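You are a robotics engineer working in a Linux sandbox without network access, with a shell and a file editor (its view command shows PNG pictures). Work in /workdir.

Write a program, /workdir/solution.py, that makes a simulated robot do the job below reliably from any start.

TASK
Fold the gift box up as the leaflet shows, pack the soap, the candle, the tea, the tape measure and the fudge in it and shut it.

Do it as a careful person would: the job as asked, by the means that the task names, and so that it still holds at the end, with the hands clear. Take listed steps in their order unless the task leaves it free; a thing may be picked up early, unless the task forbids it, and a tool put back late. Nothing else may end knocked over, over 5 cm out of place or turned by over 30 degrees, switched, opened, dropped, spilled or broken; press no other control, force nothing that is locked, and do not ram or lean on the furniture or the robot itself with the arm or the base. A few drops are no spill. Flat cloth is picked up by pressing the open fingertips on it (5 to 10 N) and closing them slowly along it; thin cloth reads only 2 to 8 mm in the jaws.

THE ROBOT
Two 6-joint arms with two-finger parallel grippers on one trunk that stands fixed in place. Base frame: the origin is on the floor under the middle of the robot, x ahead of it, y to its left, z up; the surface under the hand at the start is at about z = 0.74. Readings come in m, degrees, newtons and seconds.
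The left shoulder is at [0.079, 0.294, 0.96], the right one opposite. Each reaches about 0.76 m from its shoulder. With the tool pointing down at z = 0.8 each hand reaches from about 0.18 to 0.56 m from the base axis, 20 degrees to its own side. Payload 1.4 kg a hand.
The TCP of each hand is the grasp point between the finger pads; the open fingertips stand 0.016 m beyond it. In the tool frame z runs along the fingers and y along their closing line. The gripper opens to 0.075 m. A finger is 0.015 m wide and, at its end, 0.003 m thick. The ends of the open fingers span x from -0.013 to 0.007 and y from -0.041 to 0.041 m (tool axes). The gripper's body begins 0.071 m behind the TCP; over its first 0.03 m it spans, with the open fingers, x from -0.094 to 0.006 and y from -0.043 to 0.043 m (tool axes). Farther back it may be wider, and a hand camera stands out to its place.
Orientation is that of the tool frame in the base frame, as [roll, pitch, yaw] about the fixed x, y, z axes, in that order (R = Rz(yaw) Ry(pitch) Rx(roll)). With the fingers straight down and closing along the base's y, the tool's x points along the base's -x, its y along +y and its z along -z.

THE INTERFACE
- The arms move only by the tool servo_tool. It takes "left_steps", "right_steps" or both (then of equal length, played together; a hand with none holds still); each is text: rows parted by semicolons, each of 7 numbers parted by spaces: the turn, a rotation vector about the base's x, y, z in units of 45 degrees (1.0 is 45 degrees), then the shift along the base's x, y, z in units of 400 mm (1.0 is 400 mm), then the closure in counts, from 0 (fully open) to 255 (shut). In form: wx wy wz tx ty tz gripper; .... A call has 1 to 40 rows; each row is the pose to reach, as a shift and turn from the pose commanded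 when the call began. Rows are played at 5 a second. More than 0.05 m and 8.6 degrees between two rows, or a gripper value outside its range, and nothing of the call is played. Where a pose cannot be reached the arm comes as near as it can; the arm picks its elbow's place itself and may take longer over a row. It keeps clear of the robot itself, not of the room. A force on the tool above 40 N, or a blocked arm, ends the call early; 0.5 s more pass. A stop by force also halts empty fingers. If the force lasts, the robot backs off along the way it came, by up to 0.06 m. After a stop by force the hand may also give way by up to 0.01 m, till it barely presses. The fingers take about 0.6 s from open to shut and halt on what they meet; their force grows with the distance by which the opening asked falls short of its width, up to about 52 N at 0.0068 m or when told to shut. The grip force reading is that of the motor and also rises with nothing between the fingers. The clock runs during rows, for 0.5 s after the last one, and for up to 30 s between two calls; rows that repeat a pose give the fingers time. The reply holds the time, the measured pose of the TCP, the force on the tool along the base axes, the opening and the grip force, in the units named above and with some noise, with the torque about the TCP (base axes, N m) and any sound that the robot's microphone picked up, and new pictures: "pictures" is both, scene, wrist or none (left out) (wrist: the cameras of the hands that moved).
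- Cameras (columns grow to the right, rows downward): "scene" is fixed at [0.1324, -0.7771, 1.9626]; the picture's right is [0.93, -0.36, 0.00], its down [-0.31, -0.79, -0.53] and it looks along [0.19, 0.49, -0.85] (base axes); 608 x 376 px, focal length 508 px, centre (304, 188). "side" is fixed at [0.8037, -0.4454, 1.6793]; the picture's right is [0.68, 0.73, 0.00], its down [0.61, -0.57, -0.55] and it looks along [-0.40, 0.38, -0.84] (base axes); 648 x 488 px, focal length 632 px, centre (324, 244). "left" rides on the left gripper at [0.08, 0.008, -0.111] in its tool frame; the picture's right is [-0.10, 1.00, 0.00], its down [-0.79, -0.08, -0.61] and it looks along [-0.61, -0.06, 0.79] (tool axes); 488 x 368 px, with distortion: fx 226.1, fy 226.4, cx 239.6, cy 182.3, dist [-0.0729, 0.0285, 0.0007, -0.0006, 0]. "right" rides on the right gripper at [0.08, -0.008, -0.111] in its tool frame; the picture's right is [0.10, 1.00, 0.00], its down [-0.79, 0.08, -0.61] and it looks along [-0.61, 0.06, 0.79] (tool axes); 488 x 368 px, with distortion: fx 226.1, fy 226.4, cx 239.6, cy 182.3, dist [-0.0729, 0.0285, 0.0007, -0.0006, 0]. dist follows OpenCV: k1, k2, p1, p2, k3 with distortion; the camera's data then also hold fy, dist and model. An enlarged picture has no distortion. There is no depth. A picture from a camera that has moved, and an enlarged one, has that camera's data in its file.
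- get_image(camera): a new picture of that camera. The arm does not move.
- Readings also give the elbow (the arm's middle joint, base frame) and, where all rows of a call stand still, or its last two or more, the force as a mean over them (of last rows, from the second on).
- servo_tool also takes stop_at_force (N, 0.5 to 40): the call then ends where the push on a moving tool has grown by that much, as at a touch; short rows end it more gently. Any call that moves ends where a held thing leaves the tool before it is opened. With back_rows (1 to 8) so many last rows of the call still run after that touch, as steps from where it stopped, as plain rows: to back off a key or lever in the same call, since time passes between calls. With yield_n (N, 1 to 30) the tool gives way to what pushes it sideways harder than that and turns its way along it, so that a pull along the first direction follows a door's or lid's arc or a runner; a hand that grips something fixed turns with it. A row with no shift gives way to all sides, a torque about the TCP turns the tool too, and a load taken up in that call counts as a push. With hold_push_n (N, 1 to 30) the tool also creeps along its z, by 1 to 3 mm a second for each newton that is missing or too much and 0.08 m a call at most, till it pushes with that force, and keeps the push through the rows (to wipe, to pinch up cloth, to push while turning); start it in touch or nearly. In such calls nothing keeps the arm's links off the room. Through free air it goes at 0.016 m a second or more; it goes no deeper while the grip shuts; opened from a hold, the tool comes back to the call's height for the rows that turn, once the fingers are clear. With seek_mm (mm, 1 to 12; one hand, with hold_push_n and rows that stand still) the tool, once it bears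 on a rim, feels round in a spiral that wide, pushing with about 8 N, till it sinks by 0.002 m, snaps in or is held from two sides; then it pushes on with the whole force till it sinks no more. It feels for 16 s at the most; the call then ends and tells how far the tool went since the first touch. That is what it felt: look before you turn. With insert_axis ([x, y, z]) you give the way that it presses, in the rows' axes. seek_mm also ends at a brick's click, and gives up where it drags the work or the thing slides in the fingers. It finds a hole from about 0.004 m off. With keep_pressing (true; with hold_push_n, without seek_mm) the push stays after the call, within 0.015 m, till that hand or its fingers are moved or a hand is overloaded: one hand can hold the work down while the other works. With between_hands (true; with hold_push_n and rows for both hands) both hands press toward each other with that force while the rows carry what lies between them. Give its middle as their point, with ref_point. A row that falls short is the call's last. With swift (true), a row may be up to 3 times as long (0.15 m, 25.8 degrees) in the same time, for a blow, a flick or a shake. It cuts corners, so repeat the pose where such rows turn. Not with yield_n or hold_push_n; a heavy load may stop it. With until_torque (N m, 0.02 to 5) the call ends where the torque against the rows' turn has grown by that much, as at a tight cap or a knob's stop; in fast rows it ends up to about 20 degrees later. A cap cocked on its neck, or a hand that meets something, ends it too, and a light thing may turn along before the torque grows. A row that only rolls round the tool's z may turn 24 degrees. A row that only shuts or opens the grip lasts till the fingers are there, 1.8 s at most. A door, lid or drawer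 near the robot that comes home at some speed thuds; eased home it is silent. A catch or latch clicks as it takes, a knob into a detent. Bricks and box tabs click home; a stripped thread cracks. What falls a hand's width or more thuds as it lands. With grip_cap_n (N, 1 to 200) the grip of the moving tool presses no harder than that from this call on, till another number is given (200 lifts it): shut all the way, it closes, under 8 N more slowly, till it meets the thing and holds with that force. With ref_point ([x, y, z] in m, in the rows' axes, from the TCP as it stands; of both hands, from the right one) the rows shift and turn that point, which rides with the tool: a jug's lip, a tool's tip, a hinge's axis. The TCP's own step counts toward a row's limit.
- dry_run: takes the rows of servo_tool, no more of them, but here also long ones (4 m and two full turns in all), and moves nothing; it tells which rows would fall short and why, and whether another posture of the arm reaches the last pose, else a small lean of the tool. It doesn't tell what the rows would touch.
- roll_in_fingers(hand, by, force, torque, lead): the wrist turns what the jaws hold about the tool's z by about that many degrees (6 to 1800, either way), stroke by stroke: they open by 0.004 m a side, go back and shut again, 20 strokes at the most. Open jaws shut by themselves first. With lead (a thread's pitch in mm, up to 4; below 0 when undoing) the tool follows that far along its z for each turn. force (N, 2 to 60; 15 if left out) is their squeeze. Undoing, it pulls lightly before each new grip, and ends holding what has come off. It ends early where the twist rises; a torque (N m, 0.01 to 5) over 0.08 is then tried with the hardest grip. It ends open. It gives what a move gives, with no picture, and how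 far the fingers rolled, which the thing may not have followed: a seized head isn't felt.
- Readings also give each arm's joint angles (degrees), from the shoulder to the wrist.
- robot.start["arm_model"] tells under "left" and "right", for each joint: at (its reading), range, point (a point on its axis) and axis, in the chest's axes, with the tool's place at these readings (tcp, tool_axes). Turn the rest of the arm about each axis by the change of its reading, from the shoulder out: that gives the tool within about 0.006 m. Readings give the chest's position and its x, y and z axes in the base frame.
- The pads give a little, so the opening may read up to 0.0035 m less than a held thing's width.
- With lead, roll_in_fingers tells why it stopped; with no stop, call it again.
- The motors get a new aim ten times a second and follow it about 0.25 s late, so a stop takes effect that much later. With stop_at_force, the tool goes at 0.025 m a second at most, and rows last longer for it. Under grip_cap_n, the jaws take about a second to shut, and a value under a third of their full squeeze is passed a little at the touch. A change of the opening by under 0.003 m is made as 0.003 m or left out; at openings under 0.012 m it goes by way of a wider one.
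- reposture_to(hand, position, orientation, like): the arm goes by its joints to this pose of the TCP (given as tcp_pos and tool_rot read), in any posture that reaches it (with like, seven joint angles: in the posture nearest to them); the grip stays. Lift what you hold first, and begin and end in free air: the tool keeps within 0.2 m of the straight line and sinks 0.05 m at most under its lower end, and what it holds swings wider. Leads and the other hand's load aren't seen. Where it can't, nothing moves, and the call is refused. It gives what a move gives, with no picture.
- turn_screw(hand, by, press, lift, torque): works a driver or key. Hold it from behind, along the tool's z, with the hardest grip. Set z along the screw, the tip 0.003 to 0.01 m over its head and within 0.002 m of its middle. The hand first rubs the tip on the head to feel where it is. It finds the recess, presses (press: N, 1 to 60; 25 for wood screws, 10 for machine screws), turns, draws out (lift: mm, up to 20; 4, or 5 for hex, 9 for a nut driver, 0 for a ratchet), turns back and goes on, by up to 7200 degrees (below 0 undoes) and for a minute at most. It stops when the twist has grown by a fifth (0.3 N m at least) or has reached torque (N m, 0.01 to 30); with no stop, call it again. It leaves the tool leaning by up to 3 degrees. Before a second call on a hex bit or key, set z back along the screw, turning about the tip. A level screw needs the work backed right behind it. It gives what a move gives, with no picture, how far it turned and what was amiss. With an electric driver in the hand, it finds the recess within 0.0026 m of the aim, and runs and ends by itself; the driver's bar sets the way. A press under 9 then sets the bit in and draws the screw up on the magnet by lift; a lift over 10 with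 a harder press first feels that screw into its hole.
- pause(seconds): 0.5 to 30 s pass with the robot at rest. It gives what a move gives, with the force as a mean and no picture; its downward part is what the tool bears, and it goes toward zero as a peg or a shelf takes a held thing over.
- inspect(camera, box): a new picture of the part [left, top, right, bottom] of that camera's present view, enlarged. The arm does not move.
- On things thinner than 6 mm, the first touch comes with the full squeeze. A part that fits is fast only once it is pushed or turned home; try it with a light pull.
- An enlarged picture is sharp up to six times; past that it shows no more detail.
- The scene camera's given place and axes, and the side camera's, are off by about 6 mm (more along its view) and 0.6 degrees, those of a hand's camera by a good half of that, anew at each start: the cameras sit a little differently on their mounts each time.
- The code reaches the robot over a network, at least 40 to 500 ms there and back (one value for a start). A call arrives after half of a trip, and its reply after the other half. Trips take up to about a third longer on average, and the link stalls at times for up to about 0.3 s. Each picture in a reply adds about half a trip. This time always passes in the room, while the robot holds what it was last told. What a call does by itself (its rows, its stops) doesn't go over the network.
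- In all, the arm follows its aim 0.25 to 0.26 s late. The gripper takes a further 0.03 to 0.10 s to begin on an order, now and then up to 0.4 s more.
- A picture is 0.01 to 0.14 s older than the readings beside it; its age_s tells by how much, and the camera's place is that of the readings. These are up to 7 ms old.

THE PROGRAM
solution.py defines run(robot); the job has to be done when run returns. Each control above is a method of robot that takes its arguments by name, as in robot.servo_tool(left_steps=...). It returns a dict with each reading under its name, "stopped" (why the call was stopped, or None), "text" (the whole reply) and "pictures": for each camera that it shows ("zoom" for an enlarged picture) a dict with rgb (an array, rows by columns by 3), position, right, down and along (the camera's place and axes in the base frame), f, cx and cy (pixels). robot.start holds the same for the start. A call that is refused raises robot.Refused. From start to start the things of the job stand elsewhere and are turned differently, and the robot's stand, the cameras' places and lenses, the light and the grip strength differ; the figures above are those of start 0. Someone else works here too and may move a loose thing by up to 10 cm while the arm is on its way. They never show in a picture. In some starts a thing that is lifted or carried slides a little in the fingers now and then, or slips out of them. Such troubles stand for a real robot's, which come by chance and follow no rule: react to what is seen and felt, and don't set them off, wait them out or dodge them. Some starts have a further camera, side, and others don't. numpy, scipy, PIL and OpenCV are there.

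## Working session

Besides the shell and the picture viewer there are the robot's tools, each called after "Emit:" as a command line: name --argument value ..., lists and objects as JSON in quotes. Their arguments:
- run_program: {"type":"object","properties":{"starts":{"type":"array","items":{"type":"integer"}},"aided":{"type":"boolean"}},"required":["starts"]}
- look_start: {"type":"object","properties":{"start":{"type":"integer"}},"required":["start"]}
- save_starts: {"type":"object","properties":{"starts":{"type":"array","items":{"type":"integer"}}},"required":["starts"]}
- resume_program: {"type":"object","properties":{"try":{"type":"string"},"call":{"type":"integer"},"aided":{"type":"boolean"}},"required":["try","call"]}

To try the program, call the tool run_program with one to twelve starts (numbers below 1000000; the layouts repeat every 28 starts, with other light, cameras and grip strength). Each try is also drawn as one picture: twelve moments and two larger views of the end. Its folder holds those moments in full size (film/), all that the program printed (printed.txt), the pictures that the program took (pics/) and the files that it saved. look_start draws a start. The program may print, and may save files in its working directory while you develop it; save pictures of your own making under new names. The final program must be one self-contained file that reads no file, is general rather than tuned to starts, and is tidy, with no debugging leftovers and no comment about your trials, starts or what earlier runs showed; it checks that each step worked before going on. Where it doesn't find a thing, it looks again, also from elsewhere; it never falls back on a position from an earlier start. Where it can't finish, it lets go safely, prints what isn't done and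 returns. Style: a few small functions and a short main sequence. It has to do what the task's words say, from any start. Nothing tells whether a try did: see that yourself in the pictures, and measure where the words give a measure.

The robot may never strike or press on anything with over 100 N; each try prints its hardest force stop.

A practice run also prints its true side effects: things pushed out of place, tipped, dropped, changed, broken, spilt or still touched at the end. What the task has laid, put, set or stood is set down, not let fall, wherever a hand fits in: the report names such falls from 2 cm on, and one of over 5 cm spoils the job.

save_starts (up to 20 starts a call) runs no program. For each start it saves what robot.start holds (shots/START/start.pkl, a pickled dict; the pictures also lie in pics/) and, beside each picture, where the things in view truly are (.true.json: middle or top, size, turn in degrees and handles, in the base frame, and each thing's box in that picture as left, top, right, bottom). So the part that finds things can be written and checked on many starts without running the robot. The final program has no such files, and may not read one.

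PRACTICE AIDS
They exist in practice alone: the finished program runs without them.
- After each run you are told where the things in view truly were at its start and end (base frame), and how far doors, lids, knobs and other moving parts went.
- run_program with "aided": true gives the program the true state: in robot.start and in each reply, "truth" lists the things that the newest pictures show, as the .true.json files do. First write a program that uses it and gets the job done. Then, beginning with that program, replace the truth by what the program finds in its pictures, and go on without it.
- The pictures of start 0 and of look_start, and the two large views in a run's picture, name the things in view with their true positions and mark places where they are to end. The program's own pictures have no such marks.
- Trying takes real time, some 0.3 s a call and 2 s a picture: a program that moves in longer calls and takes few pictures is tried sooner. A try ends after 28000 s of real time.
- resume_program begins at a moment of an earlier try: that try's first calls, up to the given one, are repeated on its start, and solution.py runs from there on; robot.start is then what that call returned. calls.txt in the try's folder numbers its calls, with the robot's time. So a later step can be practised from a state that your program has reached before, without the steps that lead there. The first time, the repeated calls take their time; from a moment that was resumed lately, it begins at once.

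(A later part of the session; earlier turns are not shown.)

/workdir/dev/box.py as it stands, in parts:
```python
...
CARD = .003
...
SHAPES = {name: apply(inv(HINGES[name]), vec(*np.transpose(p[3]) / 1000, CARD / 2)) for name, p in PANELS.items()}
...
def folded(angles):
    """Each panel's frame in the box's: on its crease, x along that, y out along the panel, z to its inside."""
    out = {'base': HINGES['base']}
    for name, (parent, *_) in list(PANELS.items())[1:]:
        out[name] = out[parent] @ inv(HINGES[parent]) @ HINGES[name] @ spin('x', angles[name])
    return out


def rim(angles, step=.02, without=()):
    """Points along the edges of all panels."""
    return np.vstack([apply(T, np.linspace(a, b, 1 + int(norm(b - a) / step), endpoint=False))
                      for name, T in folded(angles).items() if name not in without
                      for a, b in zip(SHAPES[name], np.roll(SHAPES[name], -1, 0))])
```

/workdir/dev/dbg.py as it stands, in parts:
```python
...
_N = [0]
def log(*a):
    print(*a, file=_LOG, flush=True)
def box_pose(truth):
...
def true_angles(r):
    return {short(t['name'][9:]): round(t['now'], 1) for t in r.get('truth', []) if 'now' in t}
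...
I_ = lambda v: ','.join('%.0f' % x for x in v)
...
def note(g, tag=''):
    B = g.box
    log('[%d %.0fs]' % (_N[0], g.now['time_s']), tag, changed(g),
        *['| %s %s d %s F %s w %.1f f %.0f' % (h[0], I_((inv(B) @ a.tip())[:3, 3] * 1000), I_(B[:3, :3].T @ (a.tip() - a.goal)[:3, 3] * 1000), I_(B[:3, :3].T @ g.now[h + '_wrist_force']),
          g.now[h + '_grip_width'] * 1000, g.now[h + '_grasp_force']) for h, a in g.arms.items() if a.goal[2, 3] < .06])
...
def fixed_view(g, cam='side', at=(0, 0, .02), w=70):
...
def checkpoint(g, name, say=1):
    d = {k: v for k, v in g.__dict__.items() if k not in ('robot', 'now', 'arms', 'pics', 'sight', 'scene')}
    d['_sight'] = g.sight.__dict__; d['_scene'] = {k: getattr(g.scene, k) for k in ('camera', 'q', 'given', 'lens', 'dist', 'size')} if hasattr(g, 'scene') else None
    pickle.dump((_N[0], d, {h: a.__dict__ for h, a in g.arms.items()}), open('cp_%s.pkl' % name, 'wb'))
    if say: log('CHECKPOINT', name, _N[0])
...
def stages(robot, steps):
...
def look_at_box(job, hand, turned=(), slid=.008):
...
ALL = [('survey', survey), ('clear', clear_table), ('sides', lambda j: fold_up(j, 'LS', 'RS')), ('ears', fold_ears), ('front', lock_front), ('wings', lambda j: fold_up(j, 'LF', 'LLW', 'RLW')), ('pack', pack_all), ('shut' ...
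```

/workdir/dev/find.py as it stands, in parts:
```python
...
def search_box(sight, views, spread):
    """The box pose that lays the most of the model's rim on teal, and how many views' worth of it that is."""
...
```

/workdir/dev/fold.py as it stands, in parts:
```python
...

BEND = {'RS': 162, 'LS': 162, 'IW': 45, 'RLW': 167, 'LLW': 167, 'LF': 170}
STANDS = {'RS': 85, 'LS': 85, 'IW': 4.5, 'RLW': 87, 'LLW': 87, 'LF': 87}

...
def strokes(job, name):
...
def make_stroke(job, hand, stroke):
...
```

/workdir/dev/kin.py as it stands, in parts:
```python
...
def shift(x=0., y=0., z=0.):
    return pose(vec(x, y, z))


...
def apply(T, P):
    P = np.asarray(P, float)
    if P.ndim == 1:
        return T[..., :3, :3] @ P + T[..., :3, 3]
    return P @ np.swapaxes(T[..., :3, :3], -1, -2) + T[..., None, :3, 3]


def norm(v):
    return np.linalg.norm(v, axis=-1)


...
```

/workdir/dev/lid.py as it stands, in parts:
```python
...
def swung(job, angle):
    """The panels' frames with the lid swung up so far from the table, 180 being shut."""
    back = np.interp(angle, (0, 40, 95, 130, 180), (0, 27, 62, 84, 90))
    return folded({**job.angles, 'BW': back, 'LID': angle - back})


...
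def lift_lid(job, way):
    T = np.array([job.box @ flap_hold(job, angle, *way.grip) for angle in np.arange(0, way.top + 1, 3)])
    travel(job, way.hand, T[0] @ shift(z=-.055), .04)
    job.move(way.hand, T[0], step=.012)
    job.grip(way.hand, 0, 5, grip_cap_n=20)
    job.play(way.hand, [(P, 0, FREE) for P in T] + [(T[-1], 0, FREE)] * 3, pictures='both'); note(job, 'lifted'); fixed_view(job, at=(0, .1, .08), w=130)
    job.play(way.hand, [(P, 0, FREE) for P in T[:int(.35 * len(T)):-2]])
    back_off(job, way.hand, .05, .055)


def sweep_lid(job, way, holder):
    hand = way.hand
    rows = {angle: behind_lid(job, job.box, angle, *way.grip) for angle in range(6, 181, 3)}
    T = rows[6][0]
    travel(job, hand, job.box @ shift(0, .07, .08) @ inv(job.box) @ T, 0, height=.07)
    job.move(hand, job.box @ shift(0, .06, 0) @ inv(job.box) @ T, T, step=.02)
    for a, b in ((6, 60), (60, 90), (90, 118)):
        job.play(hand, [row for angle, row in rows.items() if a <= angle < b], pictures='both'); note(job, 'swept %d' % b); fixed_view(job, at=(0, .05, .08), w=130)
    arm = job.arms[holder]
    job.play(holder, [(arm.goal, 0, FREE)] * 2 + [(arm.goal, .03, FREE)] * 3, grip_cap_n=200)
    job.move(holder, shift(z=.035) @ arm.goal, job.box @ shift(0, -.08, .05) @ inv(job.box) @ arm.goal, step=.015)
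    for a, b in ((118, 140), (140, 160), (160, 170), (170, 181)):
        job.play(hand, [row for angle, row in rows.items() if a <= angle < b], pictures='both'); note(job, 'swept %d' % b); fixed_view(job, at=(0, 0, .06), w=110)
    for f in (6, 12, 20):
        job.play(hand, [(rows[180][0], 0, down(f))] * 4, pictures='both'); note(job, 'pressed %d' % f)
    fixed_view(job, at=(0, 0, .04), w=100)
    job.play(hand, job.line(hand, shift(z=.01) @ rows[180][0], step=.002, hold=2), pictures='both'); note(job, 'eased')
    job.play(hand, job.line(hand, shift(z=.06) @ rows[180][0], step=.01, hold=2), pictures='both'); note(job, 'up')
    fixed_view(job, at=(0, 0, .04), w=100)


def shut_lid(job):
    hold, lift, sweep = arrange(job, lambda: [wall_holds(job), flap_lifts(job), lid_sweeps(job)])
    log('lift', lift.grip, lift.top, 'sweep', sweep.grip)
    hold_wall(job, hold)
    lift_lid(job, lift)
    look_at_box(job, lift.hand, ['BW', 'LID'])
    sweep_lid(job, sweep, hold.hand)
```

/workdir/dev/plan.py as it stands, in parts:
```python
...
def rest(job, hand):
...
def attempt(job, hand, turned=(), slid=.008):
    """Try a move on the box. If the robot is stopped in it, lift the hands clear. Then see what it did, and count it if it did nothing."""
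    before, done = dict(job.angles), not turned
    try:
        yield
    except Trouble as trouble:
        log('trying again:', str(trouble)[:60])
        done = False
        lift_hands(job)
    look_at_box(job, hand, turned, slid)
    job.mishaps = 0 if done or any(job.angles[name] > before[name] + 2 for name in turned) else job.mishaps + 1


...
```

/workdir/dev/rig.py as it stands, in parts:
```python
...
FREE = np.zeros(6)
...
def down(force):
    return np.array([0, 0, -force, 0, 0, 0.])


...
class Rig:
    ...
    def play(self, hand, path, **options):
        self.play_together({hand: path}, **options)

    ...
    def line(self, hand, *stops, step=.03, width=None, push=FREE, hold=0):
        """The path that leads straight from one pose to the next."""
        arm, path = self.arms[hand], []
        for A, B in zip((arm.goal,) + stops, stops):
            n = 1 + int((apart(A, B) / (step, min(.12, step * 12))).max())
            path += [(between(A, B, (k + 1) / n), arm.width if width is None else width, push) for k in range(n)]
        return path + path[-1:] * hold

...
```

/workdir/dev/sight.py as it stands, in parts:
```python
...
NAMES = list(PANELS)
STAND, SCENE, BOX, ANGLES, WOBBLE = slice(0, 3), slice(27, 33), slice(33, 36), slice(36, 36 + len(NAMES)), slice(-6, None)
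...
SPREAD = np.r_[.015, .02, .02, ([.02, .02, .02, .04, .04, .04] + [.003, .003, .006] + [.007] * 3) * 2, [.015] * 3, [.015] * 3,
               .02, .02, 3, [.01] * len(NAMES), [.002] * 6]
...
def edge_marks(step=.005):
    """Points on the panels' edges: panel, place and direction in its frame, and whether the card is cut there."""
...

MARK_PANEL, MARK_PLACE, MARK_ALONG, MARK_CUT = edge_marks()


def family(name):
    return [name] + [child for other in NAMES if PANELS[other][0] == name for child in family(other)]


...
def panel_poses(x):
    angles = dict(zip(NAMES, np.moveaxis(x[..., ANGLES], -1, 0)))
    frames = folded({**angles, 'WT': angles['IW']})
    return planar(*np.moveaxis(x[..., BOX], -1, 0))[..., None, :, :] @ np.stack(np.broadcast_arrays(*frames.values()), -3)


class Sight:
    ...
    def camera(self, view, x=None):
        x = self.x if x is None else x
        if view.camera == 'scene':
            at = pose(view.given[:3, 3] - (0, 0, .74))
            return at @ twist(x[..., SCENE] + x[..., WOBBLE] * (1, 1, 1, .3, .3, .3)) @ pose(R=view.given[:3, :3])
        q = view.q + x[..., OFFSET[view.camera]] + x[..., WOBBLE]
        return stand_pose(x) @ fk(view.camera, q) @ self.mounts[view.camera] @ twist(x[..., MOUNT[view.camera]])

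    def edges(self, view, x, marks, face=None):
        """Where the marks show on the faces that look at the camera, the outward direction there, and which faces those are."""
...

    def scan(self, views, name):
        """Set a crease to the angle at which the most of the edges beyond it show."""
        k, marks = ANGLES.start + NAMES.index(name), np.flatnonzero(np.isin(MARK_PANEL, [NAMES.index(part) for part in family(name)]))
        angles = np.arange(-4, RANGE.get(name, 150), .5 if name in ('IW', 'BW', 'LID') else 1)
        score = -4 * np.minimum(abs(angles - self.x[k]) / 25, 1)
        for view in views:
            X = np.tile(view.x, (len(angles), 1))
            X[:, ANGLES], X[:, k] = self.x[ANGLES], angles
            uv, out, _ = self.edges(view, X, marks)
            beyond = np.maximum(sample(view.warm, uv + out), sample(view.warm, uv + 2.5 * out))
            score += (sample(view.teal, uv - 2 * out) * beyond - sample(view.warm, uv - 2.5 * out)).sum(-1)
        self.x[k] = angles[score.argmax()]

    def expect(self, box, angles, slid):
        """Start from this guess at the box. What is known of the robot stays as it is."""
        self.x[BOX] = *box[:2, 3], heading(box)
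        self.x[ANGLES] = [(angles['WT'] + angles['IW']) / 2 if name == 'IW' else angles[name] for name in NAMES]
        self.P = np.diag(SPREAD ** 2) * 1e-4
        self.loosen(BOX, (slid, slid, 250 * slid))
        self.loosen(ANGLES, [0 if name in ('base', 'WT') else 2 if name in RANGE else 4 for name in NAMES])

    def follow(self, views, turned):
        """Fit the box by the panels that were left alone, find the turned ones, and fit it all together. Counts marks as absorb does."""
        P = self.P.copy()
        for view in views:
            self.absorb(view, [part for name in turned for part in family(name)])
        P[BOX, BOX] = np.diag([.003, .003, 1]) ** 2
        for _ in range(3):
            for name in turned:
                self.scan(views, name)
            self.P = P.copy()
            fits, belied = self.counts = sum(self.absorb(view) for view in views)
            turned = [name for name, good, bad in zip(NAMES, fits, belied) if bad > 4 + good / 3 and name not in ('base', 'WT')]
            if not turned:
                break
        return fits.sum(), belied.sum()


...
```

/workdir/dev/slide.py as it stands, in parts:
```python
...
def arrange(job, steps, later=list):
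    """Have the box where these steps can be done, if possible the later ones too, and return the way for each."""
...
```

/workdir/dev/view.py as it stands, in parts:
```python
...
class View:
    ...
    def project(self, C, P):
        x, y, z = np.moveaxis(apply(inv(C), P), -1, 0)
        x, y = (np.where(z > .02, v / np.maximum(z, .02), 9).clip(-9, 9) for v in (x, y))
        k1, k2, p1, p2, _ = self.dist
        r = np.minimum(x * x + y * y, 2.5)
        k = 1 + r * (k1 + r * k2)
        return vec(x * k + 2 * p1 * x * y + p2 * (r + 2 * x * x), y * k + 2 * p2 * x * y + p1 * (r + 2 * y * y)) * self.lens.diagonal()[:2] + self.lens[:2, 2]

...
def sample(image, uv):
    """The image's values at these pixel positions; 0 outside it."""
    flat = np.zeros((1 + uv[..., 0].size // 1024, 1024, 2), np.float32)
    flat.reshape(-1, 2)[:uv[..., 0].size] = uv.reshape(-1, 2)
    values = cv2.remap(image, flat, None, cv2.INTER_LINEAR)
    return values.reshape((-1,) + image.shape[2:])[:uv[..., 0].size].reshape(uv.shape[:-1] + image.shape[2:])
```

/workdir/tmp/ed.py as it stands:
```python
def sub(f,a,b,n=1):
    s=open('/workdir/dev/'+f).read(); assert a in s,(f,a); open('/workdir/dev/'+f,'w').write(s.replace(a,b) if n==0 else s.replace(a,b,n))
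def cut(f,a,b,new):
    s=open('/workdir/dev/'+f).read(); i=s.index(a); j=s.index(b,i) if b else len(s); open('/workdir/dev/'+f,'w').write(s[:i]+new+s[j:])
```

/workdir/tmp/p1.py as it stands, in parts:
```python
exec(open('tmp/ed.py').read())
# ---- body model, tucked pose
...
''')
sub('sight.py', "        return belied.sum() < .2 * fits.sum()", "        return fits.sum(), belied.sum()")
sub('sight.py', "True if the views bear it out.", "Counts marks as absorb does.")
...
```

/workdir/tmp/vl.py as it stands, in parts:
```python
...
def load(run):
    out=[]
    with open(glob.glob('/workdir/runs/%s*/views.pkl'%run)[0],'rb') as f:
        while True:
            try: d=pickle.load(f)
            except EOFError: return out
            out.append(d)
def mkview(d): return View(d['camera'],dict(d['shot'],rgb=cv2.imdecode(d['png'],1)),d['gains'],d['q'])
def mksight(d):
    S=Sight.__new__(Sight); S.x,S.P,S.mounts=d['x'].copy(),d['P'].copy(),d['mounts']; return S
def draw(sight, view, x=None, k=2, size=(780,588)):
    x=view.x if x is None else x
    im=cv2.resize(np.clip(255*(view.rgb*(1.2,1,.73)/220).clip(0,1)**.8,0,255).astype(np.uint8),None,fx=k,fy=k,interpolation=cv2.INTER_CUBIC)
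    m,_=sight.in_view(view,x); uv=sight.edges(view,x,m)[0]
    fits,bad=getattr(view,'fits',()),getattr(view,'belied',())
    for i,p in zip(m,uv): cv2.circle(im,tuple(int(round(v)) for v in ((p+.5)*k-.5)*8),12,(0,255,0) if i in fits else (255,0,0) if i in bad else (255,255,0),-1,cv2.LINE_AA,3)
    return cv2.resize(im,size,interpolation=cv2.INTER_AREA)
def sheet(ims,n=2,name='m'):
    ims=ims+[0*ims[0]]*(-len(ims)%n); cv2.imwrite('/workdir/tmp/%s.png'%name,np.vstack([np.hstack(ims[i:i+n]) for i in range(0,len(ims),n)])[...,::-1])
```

```bash
cd /workdir; cat mk.py; cat > tmp/p.py <<'E'
exec(open('tmp/ed.py').read())
sub('fold.py', "'LLW': 167, 'LF': 170}", "'LLW': 167, 'LF': 184}")
sub('fold.py', "'LLW': 87, 'LF': 87}", "'LLW': 87, 'LF': 94}")
sub('lid.py', "(0, 40, 95, 130, 180), (0, 27, 62, 84, 90))", "(0, 40, 95, 130, 171, 180), (0, 27, 62, 79, 81, 90))")
sub('lid.py', "job.play(way.hand, [(P, 0, FREE) for P in T] + [(T[-1], 0, FREE)] * 3, pictures='both'); note(job, 'lifted'); fixed_view(job, at=(0, .1, .08), w=130)", "job.play(way.hand, [(P, 0, FREE) for P in T] + [(T[-1], 0, FREE)] * 3); note(job, 'lifted')")
cut('lid.py', "    for a, b in ((6, 60)", "    arm = job.arms[holder]", "    job.play(hand, [row for angle, row in rows.items() if angle < 118]); note(job, 'swept')\n")
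cut('lid.py', "    for a, b in ((118, 140)", "def shut_lid", '''    rest(job, holder); checkpoint(job, str(_N[0]), 0)
    for a, b in ((118, 150), (150, 160), (160, 166), (166, 172), (172, 181)):
        path = [row for angle, row in rows.items() if a <= angle < b]
        job.play(hand, path + path[-1:] * 2, pictures='both'); note(job, 'swept %d' % b); fixed_view(job, at=(0, -.03, .05), w=100); note(job, 'seen')
    for f in (6, 12, 20):
        job.play(hand, [(rows[180][0], 0, down(f))] * 4, pictures='both'); note(job, 'pressed %d' % f)
    fixed_view(job, at=(0, 0, .04), w=100)
    job.play(hand, job.line(hand, shift(z=.01) @ rows[180][0], step=.002, hold=2), pictures='both'); note(job, 'eased')
    job.play(hand, job.line(hand, shift(z=.09) @ rows[180][0], step=.01, hold=2), pictures='both'); note(job, 'up')
    rest(job, hand)
    fixed_view(job, at=(0, 0, .04), w=100); note(job, 'end')


''')
E
python3 tmp/p.py; cat > tmp/e.py <<'E'


def flap(job):
    way, = arrange(job, lambda: [strokes(job, 'LF')])
    log('steps', I_([s[0] for s in way.stroke.steps[-3:]]))
    with attempt(job, way.hand, ['LF']):
        make_stroke(job, way.hand, way.stroke)


def run(robot):
    stages(robot, ALL[:-1] + [('flap', flap), ALL[-1]])
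E
python3 mk.py 084_start2:pack; cat tmp/smoke.py; cat tmp/simall.sh
```

```text
"""mk.py [RUN:CALL_OR_STAGE[:STAGE_DONE] ...]"""
import sys, glob, base64, pickle, re
parts = open('/workdir/parts.txt').read().split()
src = ''.join(open('/workdir/' + p).read() for p in parts)
res = {}
for a in sys.argv[1:]:
    a = a.split(':')
    f = glob.glob('/workdir/runs/%s*/cp_%s.pkl' % (a[0], a[1]))[0]
    b = open(f, 'rb').read(); n = pickle.loads(b)[0]
    t = [float(l.split()[1]) for l in open(f.rsplit('/', 1)[0] + '/calls.txt') if l.split()[0] == str(n)][0]
    res[t] = (a[-1], base64.b64encode(b).decode())
    print('resume', f.split('/')[3], 'call', n, 't', t)
open('/workdir/solution.py', 'w').write(src + '\nRESUME = %r\n' % (res,))
resume 084_start2 call 743 t 1769.4
"""runs solution.py's run() against a dummy robot to catch plain errors"""
import os, sys, pickle, glob, numpy as np, cv2
os.makedirs('/tmp/smoke', exist_ok=True); os.chdir('/tmp/smoke')
ns = {}; exec(compile(open('/workdir/solution.py').read(), 'solution.py', 'exec'), ns)
S = pickle.load(open('/workdir/shots/2/start.pkl', 'rb'))
class R:
    class Refused(Exception): pass
    def __init__(s): s.start = dict(S, time_s=next(iter(ns['RESUME']), 0), pictures={} if ns['RESUME'] else S['pictures']); s.n = 0
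    def __getattr__(s, name):
        def call(**k):
            s.n += 1
            if s.n > int(sys.argv[1]): raise SystemExit
            return dict(S, text='', stopped=None, truth=[], pictures=dict(S['pictures'], zoom=S['pictures']['scene']))
        return call
try: ns['run'](R())
except SystemExit: pass
print(open('out.txt').read()[-int(sys.argv[2]) if len(sys.argv) > 2 else -600:])
#!/bin/bash
printf '%s\n' "$@" | OMP_NUM_THREADS=1 OPENBLAS_NUM_THREADS=1 xargs -P 2 -I{} sh -c 'python3 tmp/sim.py {} > /tmp/sim_{}.txt 2>&1'
for r in "$@"; do echo "$r $(grep -o 'edge [0-9.]*' runs/$r/out.txt | head -1): drags $(grep -c '^drag' /tmp/sim_$r.txt) leads $(grep -c '^lead' /tmp/sim_$r.txt) draws $(grep -c '^draw' /tmp/sim_$r.txt) leeway $(grep -c '!!' /tmp/sim_$r.txt) cpu $(grep '^==' /tmp/sim_$r.txt | awk '{s+=$5} END {print s}') $(grep '^==' /tmp/sim_$r.txt | tail -1) $(grep 'TROUBLE\|Error' /tmp/sim_$r.txt | head -1)"; done
```

```bash
cd /workdir; cat > tmp/vset.py <<'E'
"""dataset of looks: views, guess before, labels"""
from vl import *
import re, os
def looks(run):
    V = load(run + '/../' + run) if 0 else None
    out = []
    with open('/workdir/runs/%s/views.pkl' % run, 'rb') as f:
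        V = []
        while True:
            try: V.append(pickle.load(f))
            except EOFError: break
    k = 0
    while k < len(V) - 1:
        d = V[k]
        if isinstance(d['tag'], tuple) and d['camera'] == 'scene' and V[k + 1]['tag'] == d['tag']:
            pairs = [V[k:k + 2]]; k += 2
            if k + 1 < len(V) and V[k]['tag'] == d['tag'] and V[k]['angles'] == d['angles'] and np.allclose(V[k]['box'], d['box']): pairs.append(V[k:k + 2]); k += 2
            truth = [t for p in pairs for v in p for t in (v['truth'] or [])]
            out.append(dict(run=run, n=pairs[-1][1]['n'], pairs=pairs, true=true_angles({'truth': truth}), B=box_pose(truth)))
        else: k += 1
    return out
if __name__ == '__main__':
    os.makedirs('/tmp/vs', exist_ok=True)
    for p in sorted(glob.glob('/workdir/runs/084_*') + glob.glob('/workdir/runs/074_*')):
        L = looks(p.split('/')[-1])
        for l in L:
            for pr in l['pairs']:
                for v in pr: v['truth'] = None
        pickle.dump(L, open('/tmp/vs/%s.pkl' % p.split('/')[-1], 'wb')); print(p, len(L), sum(len(l['pairs']) > 1 for l in L))
E
cd tmp; python3 vset.py | awk '{printf "%s:%s/%s ", substr($1,15), $2, $3}'; cat > vshow.py <<'E'
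from vl import *
ims = []
for a in sys.argv[1:]:
    run, n = a.split(':'); l = [l for l in pickle.load(open('/tmp/vs/%s.pkl' % run, 'rb')) if l['n'] == int(n)][0]
    pr = l['pairs'][-1]; d = pr[0]; S = mksight(l['pairs'][0][0]); views = [mkview(v) for v in pr]
    S.expect(d['box'], d['angles'], min(d['tag'][2], .02)); S.follow(views, d['tag'][1])
    print(a, d['tag'], {k: (round(d['angles'][k]), round(S.x[ANGLES][NAMES.index(k)]), v) for k, v in l['true'].items() if abs(S.x[ANGLES][NAMES.index(k)] - v) > 5 or k in d['tag'][1]})
    ims += [draw(S, v, size=(520, 392)) for v in views]
sheet(ims, 4)
E
python3 vshow.py 084_start0:397 084_start9:246 084_start3:161 084_start3:236 084_start2:592 084_start8:236
```

```text
074_start0:0/0 074_start1:25/0 074_start10:0/0 074_start12:23/0 074_start2:14/0 074_start3:24/0 074_start5:0/0 074_start7:0/0 074_start8:25/0 074_start9:24/0 084_start0:28/0 084_start1:23/0 084_start10:27/2 084_start12:39/0 084_start2:54/0 084_start3:29/0 084_start33:0/0 084_start4:23/0 084_start6:18/1 084_start7:33/2 084_start8:21/1 084_start9:22/1 084_start0:397 ('left', ['LFE'], 0.008) {'LFE': (88, 2, 91.0)}
084_start9:246 ('left', ['LS'], 0.008) {'LS': (40, 14, 35.6), 'LBE': (3, 6, 0.3), 'RS': (67, 66, 71.8)}
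084_start3:161 ('left', ['LS'], 0.008) {'LS': (64, 114, 61.8)}
084_start3:236 ('left', [], 0.012) {'LS': (86, 150, 85.2)}
084_start2:592 ('right', ['RLW'], 0.008) {'RLW': (63, 150, 62.2), 'LF': (0, -7, 0.3)}
084_start8:236 ('left', ['LS'], 0.008) {'LS': (64, 147, 61.1)}
```

View /workdir/tmp/m.png

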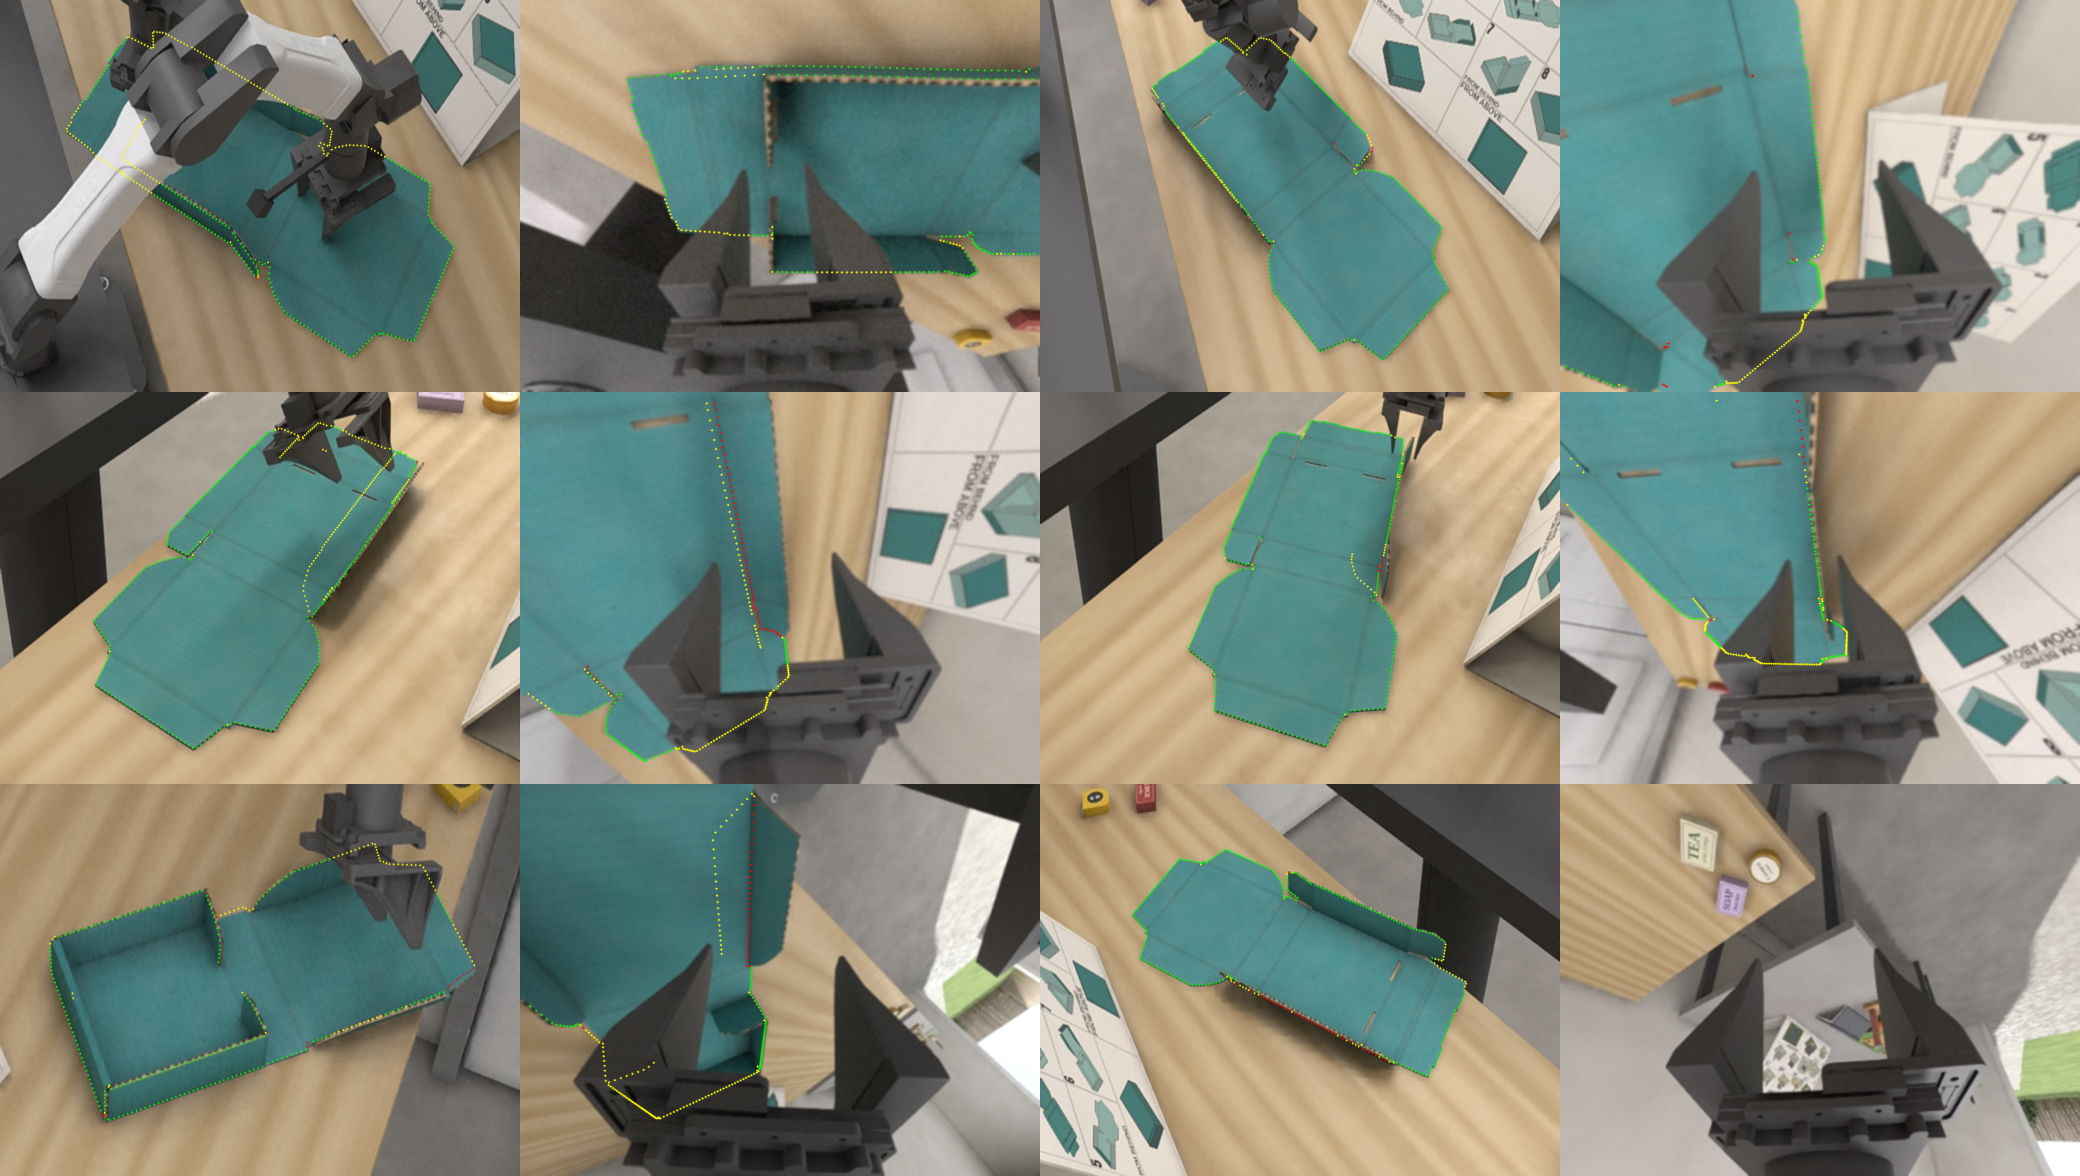

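```bash
cd /workdir; cp dev/sight.py tmp/sight_old.py; cat > tmp/p.py <<'E'
exec(open('tmp/ed.py').read())
cut('sight.py', "    def scan(self, views, name):", "    def expect(", '''    def mismatch(self, view, X, names):
        """For each state, the pixels that belie it: teal beside the card, wood on a face, and plain teal on the cut edges of these panels."""
        C, F = self.camera(view, view.x), panel_poses(X)
        outlines = [np.int32(8 * view.project(C, apply(F[:, k, None] @ shift(z=np.array([-.5, .5]) * CARD), P))) for k, P in enumerate(OUTLINES)]
        middles = np.array([apply(F[:, k], P.mean(0)) for k, P in enumerate(OUTLINES)])
        order = np.argsort(-norm(middles - C[:3, 3]) - (middles[..., 2] < .006), 0).T
        marks = np.flatnonzero(MARK_CUT & np.isin(MARK_PANEL, [NAMES.index(name) for name in names]))
        uv, out, face = self.edges(view, X, marks)
        across = self.edges(view, X, marks, -face)[0] - uv
        plain = sample(cv2.erode(view.teal, np.ones((5, 5))), uv + across / 2) * ((across * out).sum(-1) > 2)
        counts = []
        for i in range(len(X)):
            image = np.zeros(view.teal.shape, np.uint8)
            for k in order[i].tolist():
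                cv2.fillPoly(image, outlines[k][i, :1], 255, shift=3)
                cv2.polylines(image, outlines[k][i], True, k + 1, THICK, shift=3)
            shown = image[tuple(np.int32(uv[i] + .5).clip(0, view.size - 1).T[::-1])] == MARK_PANEL[marks] + 1
            counts.append(np.vdot(view.teal, image == 0) + np.vdot(view.warm, image == 255) + CUTW * plain[i, shown].sum())
        return np.array(counts)

    def scan(self, views, name, before):
        """Set a crease to the angle that the pictures belie least, between the one it had before and the one expected."""
        k = ANGLES.start + NAMES.index(name)
        expected, step = self.expected[k], 1 if name in ('IW', 'BW', 'LID') else 2
        angles = expected + np.arange(min(before - expected, 0) // step * step - 12 * step, max(before - expected, 0) + 12.1 * step, step)
        angles = angles[angles > (-35 if name[-1] == 'E' else -2 * step)]
        cost = PRIOR * np.log1p(((angles - expected) / (2.5 * step)) ** 2)
        for view in views:
            X = np.tile(view.x, (len(angles), 1))
            X[:, ANGLES], X[:, k] = self.x[ANGLES], angles
            cost += self.mismatch(view, X, family(name))
        self.x[k] = angles[cost.argmin()]

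''')
sub('sight.py', "MARK_PANEL, MARK_PLACE, MARK_ALONG, MARK_CUT = edge_marks()\n", """MARK_PANEL, MARK_PLACE, MARK_ALONG, MARK_CUT = edge_marks()
OUTLINES = [along_edges(shape, .03) for shape in SHAPES.values()]
THICK, CUTW, PRIOR = 3, 10, 40
""")
cut('box.py', "def rim(", "XXXX", '') if 0 else None
s = open('dev/box.py').read(); s = s[:s.index('def rim(')] + '''def along_edges(shape, step):
    return np.vstack([np.linspace(a, b, 1 + int(norm(b - a) / step), endpoint=False) for a, b in zip(shape, np.roll(shape, -1, 0))])


def rim(angles, step=.02, without=()):
    """Points along the edges of all panels."""
    return np.vstack([apply(T, along_edges(SHAPES[name], step)) for name, T in folded(angles).items() if name not in without])
'''; open('dev/box.py', 'w').write(s)
sub('sight.py', "        self.P = np.diag(SPREAD ** 2) * 1e-4\n", "        self.P, self.expected = np.diag(SPREAD ** 2) * 1e-4, self.x.copy()\n")
sub('sight.py', '''        """Fit the box by the panels that were left alone, find the turned ones, and fit it all together. Counts marks as absorb does."""''', '''        """Fit the box by the panels that were left alone, find the turned ones, given with their former angles, and fit it all together."""''')
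sub('sight.py', """            for name in turned:
                self.scan(views, name)
""", """            for name in [*turned, *turned][:2 * len(turned) - 1]:
                self.scan(views, name, turned[name])
""")
sub('sight.py', """            turned = [name for name, good, bad in zip(NAMES, fits, belied) if bad > 4 + good / 3 and name not in ('base', 'WT')]
""", """            turned = {name: angle for name, angle, good, bad in zip(NAMES, self.x[ANGLES], fits, belied) if bad > 4 + good / 3 and name not in ('base', 'WT')}
""")
sub('view.py', "        x, y = (np.where(z > .02, v / np.maximum(z, .02), 9).clip(-9, 9) for v in (x, y))\n", "        x, y = (v / np.maximum(z, np.hypot(x, y) / 9 + 1e-6) for v in (x, y))\n")
sub('plan.py', "    look_at_box(job, hand, turned, slid)\n", "    look_at_box(job, hand, {name: before[name] for name in turned}, slid)\n")
sub('lid.py', "look_at_box(job, lift.hand, ['BW', 'LID'])", "look_at_box(job, lift.hand, {'BW': 20, 'LID': 0})")
E
python3 tmp/p.py; cat > tmp/veval.py <<'E'
"""veval.py NAME 'settings' runs...: closed-loop test of the tracking"""
from vl import *
exec(sys.argv[2]); res = []
for run in sys.argv[3:]:
    L = pickle.load(open('/tmp/vs/%s.pkl' % run, 'rb')); est = dict.fromkeys(NAMES, 0.); known = dict(est)
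    for i, l in enumerate(L):
        d = l['pairs'][0][0]; turned = {n: est[n] for n in d['tag'][1]}
        guess = dict(est, **{n: d['angles'][n] for n in turned})
        if 'FW' in turned and d['angles']['FW'] == 88: guess.update({n: d['angles'][n] for n in ('RS', 'LS', 'RFE', 'LFE')})
        guess['WT'] = guess['IW']; found = []; t0 = time.process_time(); S = mksight(d)
        for far, pr in zip((d['tag'][2], .07), l['pairs']):
            views = [mkview(v) for v in pr]; S.expect(d['box'], guess, min(far, .02))
            if far > .01: S.x[BOX] = search_box(S, views[:1], (2 * far, 2 * far, 10 + 400 * far))[0]
            f, b = S.follow(views, turned); found.append((f - 3 * b, S.x[BOX].tolist(), S.x[ANGLES].tolist(), f, b))
            if b < .2 * f and f > 60: break
        _, box, A, f, b = max(found); est = dict(zip(NAMES, A)); T = dict(l['true'])
        if 'IW' in T and 'WT' in T: T['IW'] = (T['IW'] + T['WT']) / 2
        else: T.pop('IW', None)
        T.pop('WT', None)
        for n in turned:
            if n not in T:
                nxt = next((m for m in L[i + 1:] if n in m['true'] or n in m['pairs'][0][0]['tag'][1]), None)
                if nxt and n not in nxt['pairs'][0][0]['tag'][1] and n != 'IW': T[n] = nxt['true'][n]
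        res.append(dict(run=run, n=l['n'], turned=turned, guess=guess, est=est, true=T, fb=(f, b), t=time.process_time() - t0))
pickle.dump(res, open('/tmp/vs/res_%s.pk' % sys.argv[1], 'wb'))
E
cat > tmp/vrep.py <<'E'
import pickle, sys, glob, numpy as np
for name in sys.argv[2:]:
    R = [r for f in sorted(glob.glob('/tmp/vs/res_%s_?.pk' % name)) for r in pickle.load(open(f, 'rb'))]
    tu = [(r, n, r['est'][n] - v) for r in R for n, v in r['true'].items() if n in r['turned']]; ot = [(r, n, r['est'][n] - v) for r in R for n, v in r['true'].items() if n not in r['turned']]
    f = lambda X: 'n %d med %.1f >4:%d >8:%d >20:%d' % (len(X), np.median([abs(x[2]) for x in X]), *[sum(abs(x[2]) > t for x in X) for t in (4, 8, 20)])
    print(name, len(R), 't %.2f' % np.mean([r['t'] for r in R]), '| turned', f(tu), '| others', f(ot), '| guess', f([(r, n, r['guess'][n] - r['true'][n]) for r, n, _ in tu]))
    if int(sys.argv[1]): print(' ; '.join('%s:%d %s%s %.0f>%.0f t%.0f' % (r['run'].replace('_start', '_'), r['n'], n, '*' * (n in r['turned']), r['guess'][n], r['est'][n], r['true'][n]) for r, n, e in tu + ot if abs(e) > int(sys.argv[1]) * (1 + (n[-1] == 'E' and n not in r['turned']))))
E
cat > tmp/vrun.sh <<'E'
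#!/bin/bash
# vrun.sh NAME SETTINGS
cd /workdir/tmp; export OMP_NUM_THREADS=1 OPENBLAS_NUM_THREADS=1
python3 veval.py $1_a "cv2.setNumThreads(1);$2" 084_start{0,1,10,12,2,3} 074_start{1,2} & python3 veval.py $1_b "cv2.setNumThreads(1);$2" 084_start{4,6,7,8,9} 074_start{12,3,8,9}; wait
E
chmod +x tmp/vrun.sh; cd tmp; time python3 veval.py q_a 'pass' 084_start3 && python3 vrep.py 6 q
```

```text
q 29 t 0.63 | turned n 24 med 0.7 >4:0 >8:0 >20:0 | others n 209 med 0.6 >4:1 >8:0 >20:0 | guess n 24 med 2.6 >4:8 >8:3 >20:0

real	0m9.589s
user	0m18.616s
sys	0m0.191s
```

```bash
cd /workdir; python3 mk.py 084_start2:pack; python3 tmp/smoke.py 6 400; (nohup bash -c 'tmp/vrun.sh base pass; tmp/vrun.sh p15 PRIOR=15; tmp/vrun.sh p100 PRIOR=100; tmp/vrun.sh t1 THICK=1; tmp/vrun.sh t5 THICK=5;  tmp/vrun.sh c0 CUTW=0; tmp/vrun.sh c20 CUTW=20' > /tmp/vrun.log 2>&1 &)
```

```text
resume 084_start2 call 743 t 1769.4
spot [ 0.483 -0.139] 172 score 12.0 (here -99.0)
lead 11/11 by right 87,50,30
[747 0s] led  | r 277,438,246 d 161,205,215 F -1,-1,0 w 75.0 f 0
```

Emit:
resume_program --try "084_start2" --call 743 --aided true

```text
start 2: the program ran to its end; ended at 1908 s after 55 calls; force stops 0; side effects: none; picture: runs/085_start2/film.png
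truly, at the start (base frame, m): gift box middle [0.548, 0.108, 0.741], turned 154.0 degrees; soap middle [0.561, 0.434, 0.75], turned -79.0 degrees; gift box inside top [0.547, 0.107, 0.743], turned 154.0 degrees; candle middle [0.529, 0.333, 0.75], turned -179.0 degrees; tea middle [0.461, 0.45, 0.75], turned 66.0 degrees; tape measure middle [0.502, -0.271, 0.749], turned -123.0 degrees; fudge middle [0.723, -0.326, 0.75], turned 108.0 degrees; gift box lid flap middle [0.402, -0.192, 0.741], turned to 0.0 degrees (shut 90.0, open 0.0); gift box right front ear middle [0.5, 0.262, 0.741], turned to -0.0 degrees (shut 90.0, open 0.0); gift box lid middle [0.448, -0.096, 0.741], turned to 0.0 degrees (shut 90.0, open 0.0)
truly, at the end (base frame, m): gift box middle [0.486, -0.135, 0.741], turned 174.0 degrees; soap middle [0.532, -0.16, 0.753], turned -96.0 degrees; gift box inside top [0.486, -0.137, 0.743], turned 174.0 degrees; candle middle [0.472, -0.181, 0.753], turned -113.0 degrees; tea middle [0.53, -0.099, 0.753], turned -7.0 degrees; tape measure middle [0.437, -0.135, 0.752], turned -96.0 degrees; fudge middle [0.457, -0.079, 0.753], turned 173.0 degrees; gift box right lid wing middle [0.397, -0.197, 0.859], turned to 90.8 degrees (shut 90.0, open 0.0)
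truly, parts that move: gift box lid flap turns from 90 (shut) to 0 (open) degrees: 0 at the start, 0 to 172 on the way, 99.7 at the end; gift box right front ear turns from 90 (shut) to 0 (open) degrees: -0 at the start, -33.1 to 160.7 on the way, 89.6 at the end; gift box lid turns from 90 (shut) to 0 (open) degrees: 0 at the start, -3.3 to 91.9 on the way, 63 at the end; gift box right side turns from 90 (shut) to 0 (open) degrees: 0 at the start, 0 to 150.1 on the way, 89.5 at the end; gift box right lid wing turns from 90 (shut) to 0 (open) degrees: 0 at the start, 0 to 168.2 on the way, 90.8 at the end; gift box left lid wing turns from 90 (shut) to 0 (open) degrees: 0 at the start, 0 to 166.4 on the way, 89.7 at the end; gift box right back ear turns from 90 (shut) to 0 (open) degrees: 0 at the start, -33.5 to 163.4 on the way, 91.4 at the end; gift box front wall turns from 90 (shut) to 0 (open) degrees: -0 at the start, -0.7 to 91.1 on the way, 89.4 at the end
```

```bash
cd /workdir; cut -c1-220 runs/085_start2/out.txt; cd tmp; python3 vrep.py 0 p15 p100 t1 t5 c0 c20; python3 vrep.py 6 base; cat /tmp/vrun.log
```

```text
spot [ 0.483 -0.139] 172 score 12.0 (here -99.0)
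lead 11/11 by right 87,50,30
[747 1794s] led FW=89.4 IW=88.9 LBE=92.6 RBE=91.4 RFE=89.6 RLW=91.0 RS=89.3 WT=90.3 | r 113,229,28 d -4,-4,-3 F -1,-1,-2 w 2.1 f 50
[750 1797s 0.8] look moved 0,-8,2 fits 346/4 err -1,2,0.1 FW=89.4(-3.6)
steps 176,180,183
[755 1810s] pressed LF inside 48 to 183 lean -6 LF=91.2 LLW=89.8 LS=89.2 | r 3,303,5 d 3,0,3 F -2,0,26 w 74.5 f 0
[756 1812s] closed LF=92.0 | r 3,291,7 d 3,-1,3 F -1,-0,20 w 46.7 f 0
[757 1819s] top LF=172.0 | r 2,271,11 d 2,-2,9 F 2,3,25 w 13.2 f 0
[761 1827s 0.4] look moved -2,-1,-0 fits 361/14 err -3,-0,-0.1 LF=99.9(-1.0) RBE=91.4(+4.1)
CHECKPOINT flap 761
lift (0, -30) 54 sweep (180, 15)
[765 1840s] holds wall IW=90.4 LFE=89.6 | l 0,-86,27 d 0,2,-0 F 1,-1,8 w 8.9 f 36
[769 1853s] lifted LID=14.6 | l 0,-86,26 d 0,2,-1 F 2,-1,10 w 8.9 f 37
[773 1857s 0.5] look moved 0,4,-1 fits 318/8 err -2,-1,0.2
[776 1873s] swept FW=90.2 LID=21.2 | l 1,-92,26 d 0,-0,-1 F 2,-2,9 w 8.9 f 37
[780 1885s] swept 150 FW=89.4 LID=55.8 WT=89.1
[782 1885s] seen 
[783 1888s] swept 160 LID=69.8
[784 1888s] seen 
[785 1889s] swept 166 LID=77.9
[786 1889s] seen 
[787 1891s] swept 172 LID=83.6
[788 1891s] seen 
[789 1893s] swept 181 LID=91.8 | r 2,-24,51 d 2,9,-2 F 1,2,4 w 0.0 f 39
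[790 1893s] seen  | r 2,-24,51 d 2,9,-2 F 1,2,4 w 0.0 f 39
[791 1894s] pressed 6  | r 2,-24,50 d 2,9,-2 F 1,3,10 w 0.0 f 38
[792 1896s] pressed 12  | r 0,-25,52 d 0,8,-0 F 2,3,16 w 0.0 f 39
[793 1897s] pressed 20  | r 2,-25,51 d 2,8,-1 F 0,2,23 w 0.0 f 39
[795 1900s] eased LID=86.5
[796 1903s] up LID=63.0
[798 1908s] end 
CHECKPOINT shut 798
p15 452 t 0.48 | turned n 369 med 1.2 >4:27 >8:7 >20:2 | others n 3288 med 0.8 >4:95 >8:12 >20:3 | guess n 369 med 3.1 >4:133 >8:34 >20:2
p100 452 t 0.49 | turned n 369 med 1.2 >4:27 >8:7 >20:2 | others n 3288 med 0.8 >4:95 >8:12 >20:3 | guess n 369 med 3.1 >4:133 >8:34 >20:2
t1 452 t 0.52 | turned n 369 med 1.2 >4:27 >8:7 >20:2 | others n 3288 med 0.8 >4:95 >8:12 >20:3 | guess n 369 med 3.1 >4:133 >8:34 >20:2
t5 452 t 0.52 | turned n 369 med 1.2 >4:27 >8:7 >20:2 | others n 3288 med 0.8 >4:95 >8:12 >20:3 | guess n 369 med 3.1 >4:133 >8:34 >20:2
c0 452 t 0.53 | turned n 369 med 1.2 >4:27 >8:7 >20:2 | others n 3288 med 0.8 >4:95 >8:12 >20:3 | guess n 369 med 3.1 >4:133 >8:34 >20:2
c20 452 t 0.53 | turned n 369 med 1.2 >4:27 >8:7 >20:2 | others n 3288 med 0.8 >4:95 >8:12 >20:3 | guess n 369 med 3.1 >4:133 >8:34 >20:2
base 452 t 0.47 | turned n 369 med 1.2 >4:27 >8:7 >20:2 | others n 3288 med 0.8 >4:95 >8:12 >20:3 | guess n 369 med 3.1 >4:133 >8:34 >20:2
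084_0:125 LS* 18>10 t0 ; 084_0:136 LS* 17>16 t8 ; 084_12:526 IW* 6>-1 t47 ; 084_12:526 FW* -1>-3 t50 ; 084_9:246 LS* 40>45 t36 ; 084_9:260 LS* 65>58 t52 ; 074_12:212 RS* 25>18 t10 ; 074_12:223 RS* 26>19 t10 ; 074_12:234 RS* 27>21 t10 ; 074_12:245 RS* 26>21 t10 ; 074_9:238 LS* 31>29 t22 ; 074_9:260 LS* 42>42 t35 ; 084_12:400 RLW -5>-8 t0 ; 074_2:195 FW 1>25 t0 ; 074_2:206 LID 2>7 t0 ; 074_2:206 RLW -0>31 t1 ; 074_2:206 FW 25>19 t0 ; 074_2:217 RLW 31>28 t1 ; 074_2:217 LID 7>6 t0 ; 074_2:228 FW 5>-7 t0 ; 084_4:336 LFE -1>-1 t-14 ; 084_9:260 RS 67>65 t72
```

View /workdir/runs/085_start2/sheet.png

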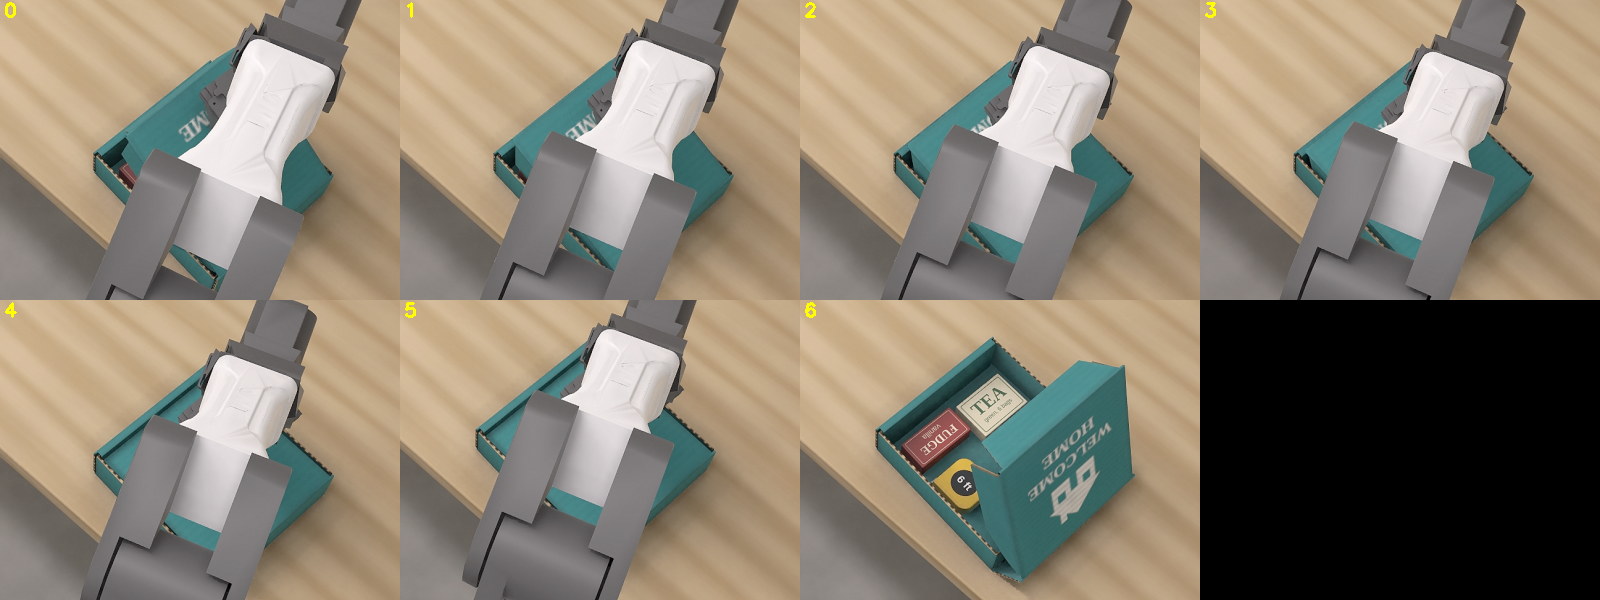

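```bash
cd /workdir; ls pics old | head -30; for r in runs/00[1-6]*; do echo $r $(ls $r/pics/*zoom*.png 2>/dev/null | wc -l) $(ls $r/*.png | xargs -n1 basename | tr '\n' ' '); done; ls tmp/*.png
```

```text
old:
box.py
dbg.py
fake.py
fold_grasp.py
kin.py
model0.py
rig.py
rig0.py

pics:
runs/003_start11 6 film.png leaf0.png leaf1.png leaf2.png leaf3.png leaf4.png leaf5.png
runs/004_start8 6 film.png
runs/005_start36 0 film.png
runs/005_start8 0 film.png
runs/006_start8 3 film.png
tmp/a.png
tmp/m.png
tmp/scenes0.png
tmp/scenes1.png
tmp/scenes2.png
```

```bash
cd /workdir; python3 -c "
import cv2,numpy as np
ims=[cv2.imread('runs/003_start11/leaf%d.png'%k) for k in range(6)]; print([i.shape for i in ims])
ims=[cv2.resize(i,(640,482)) for i in ims]; cv2.imwrite('tmp/m.png',np.vstack([np.hstack(ims[:3]),np.hstack(ims[3:])]))"
```

```text
[(376, 608, 3), (376, 608, 3), (376, 608, 3), (376, 608, 3), (376, 608, 3), (376, 608, 3)]
```

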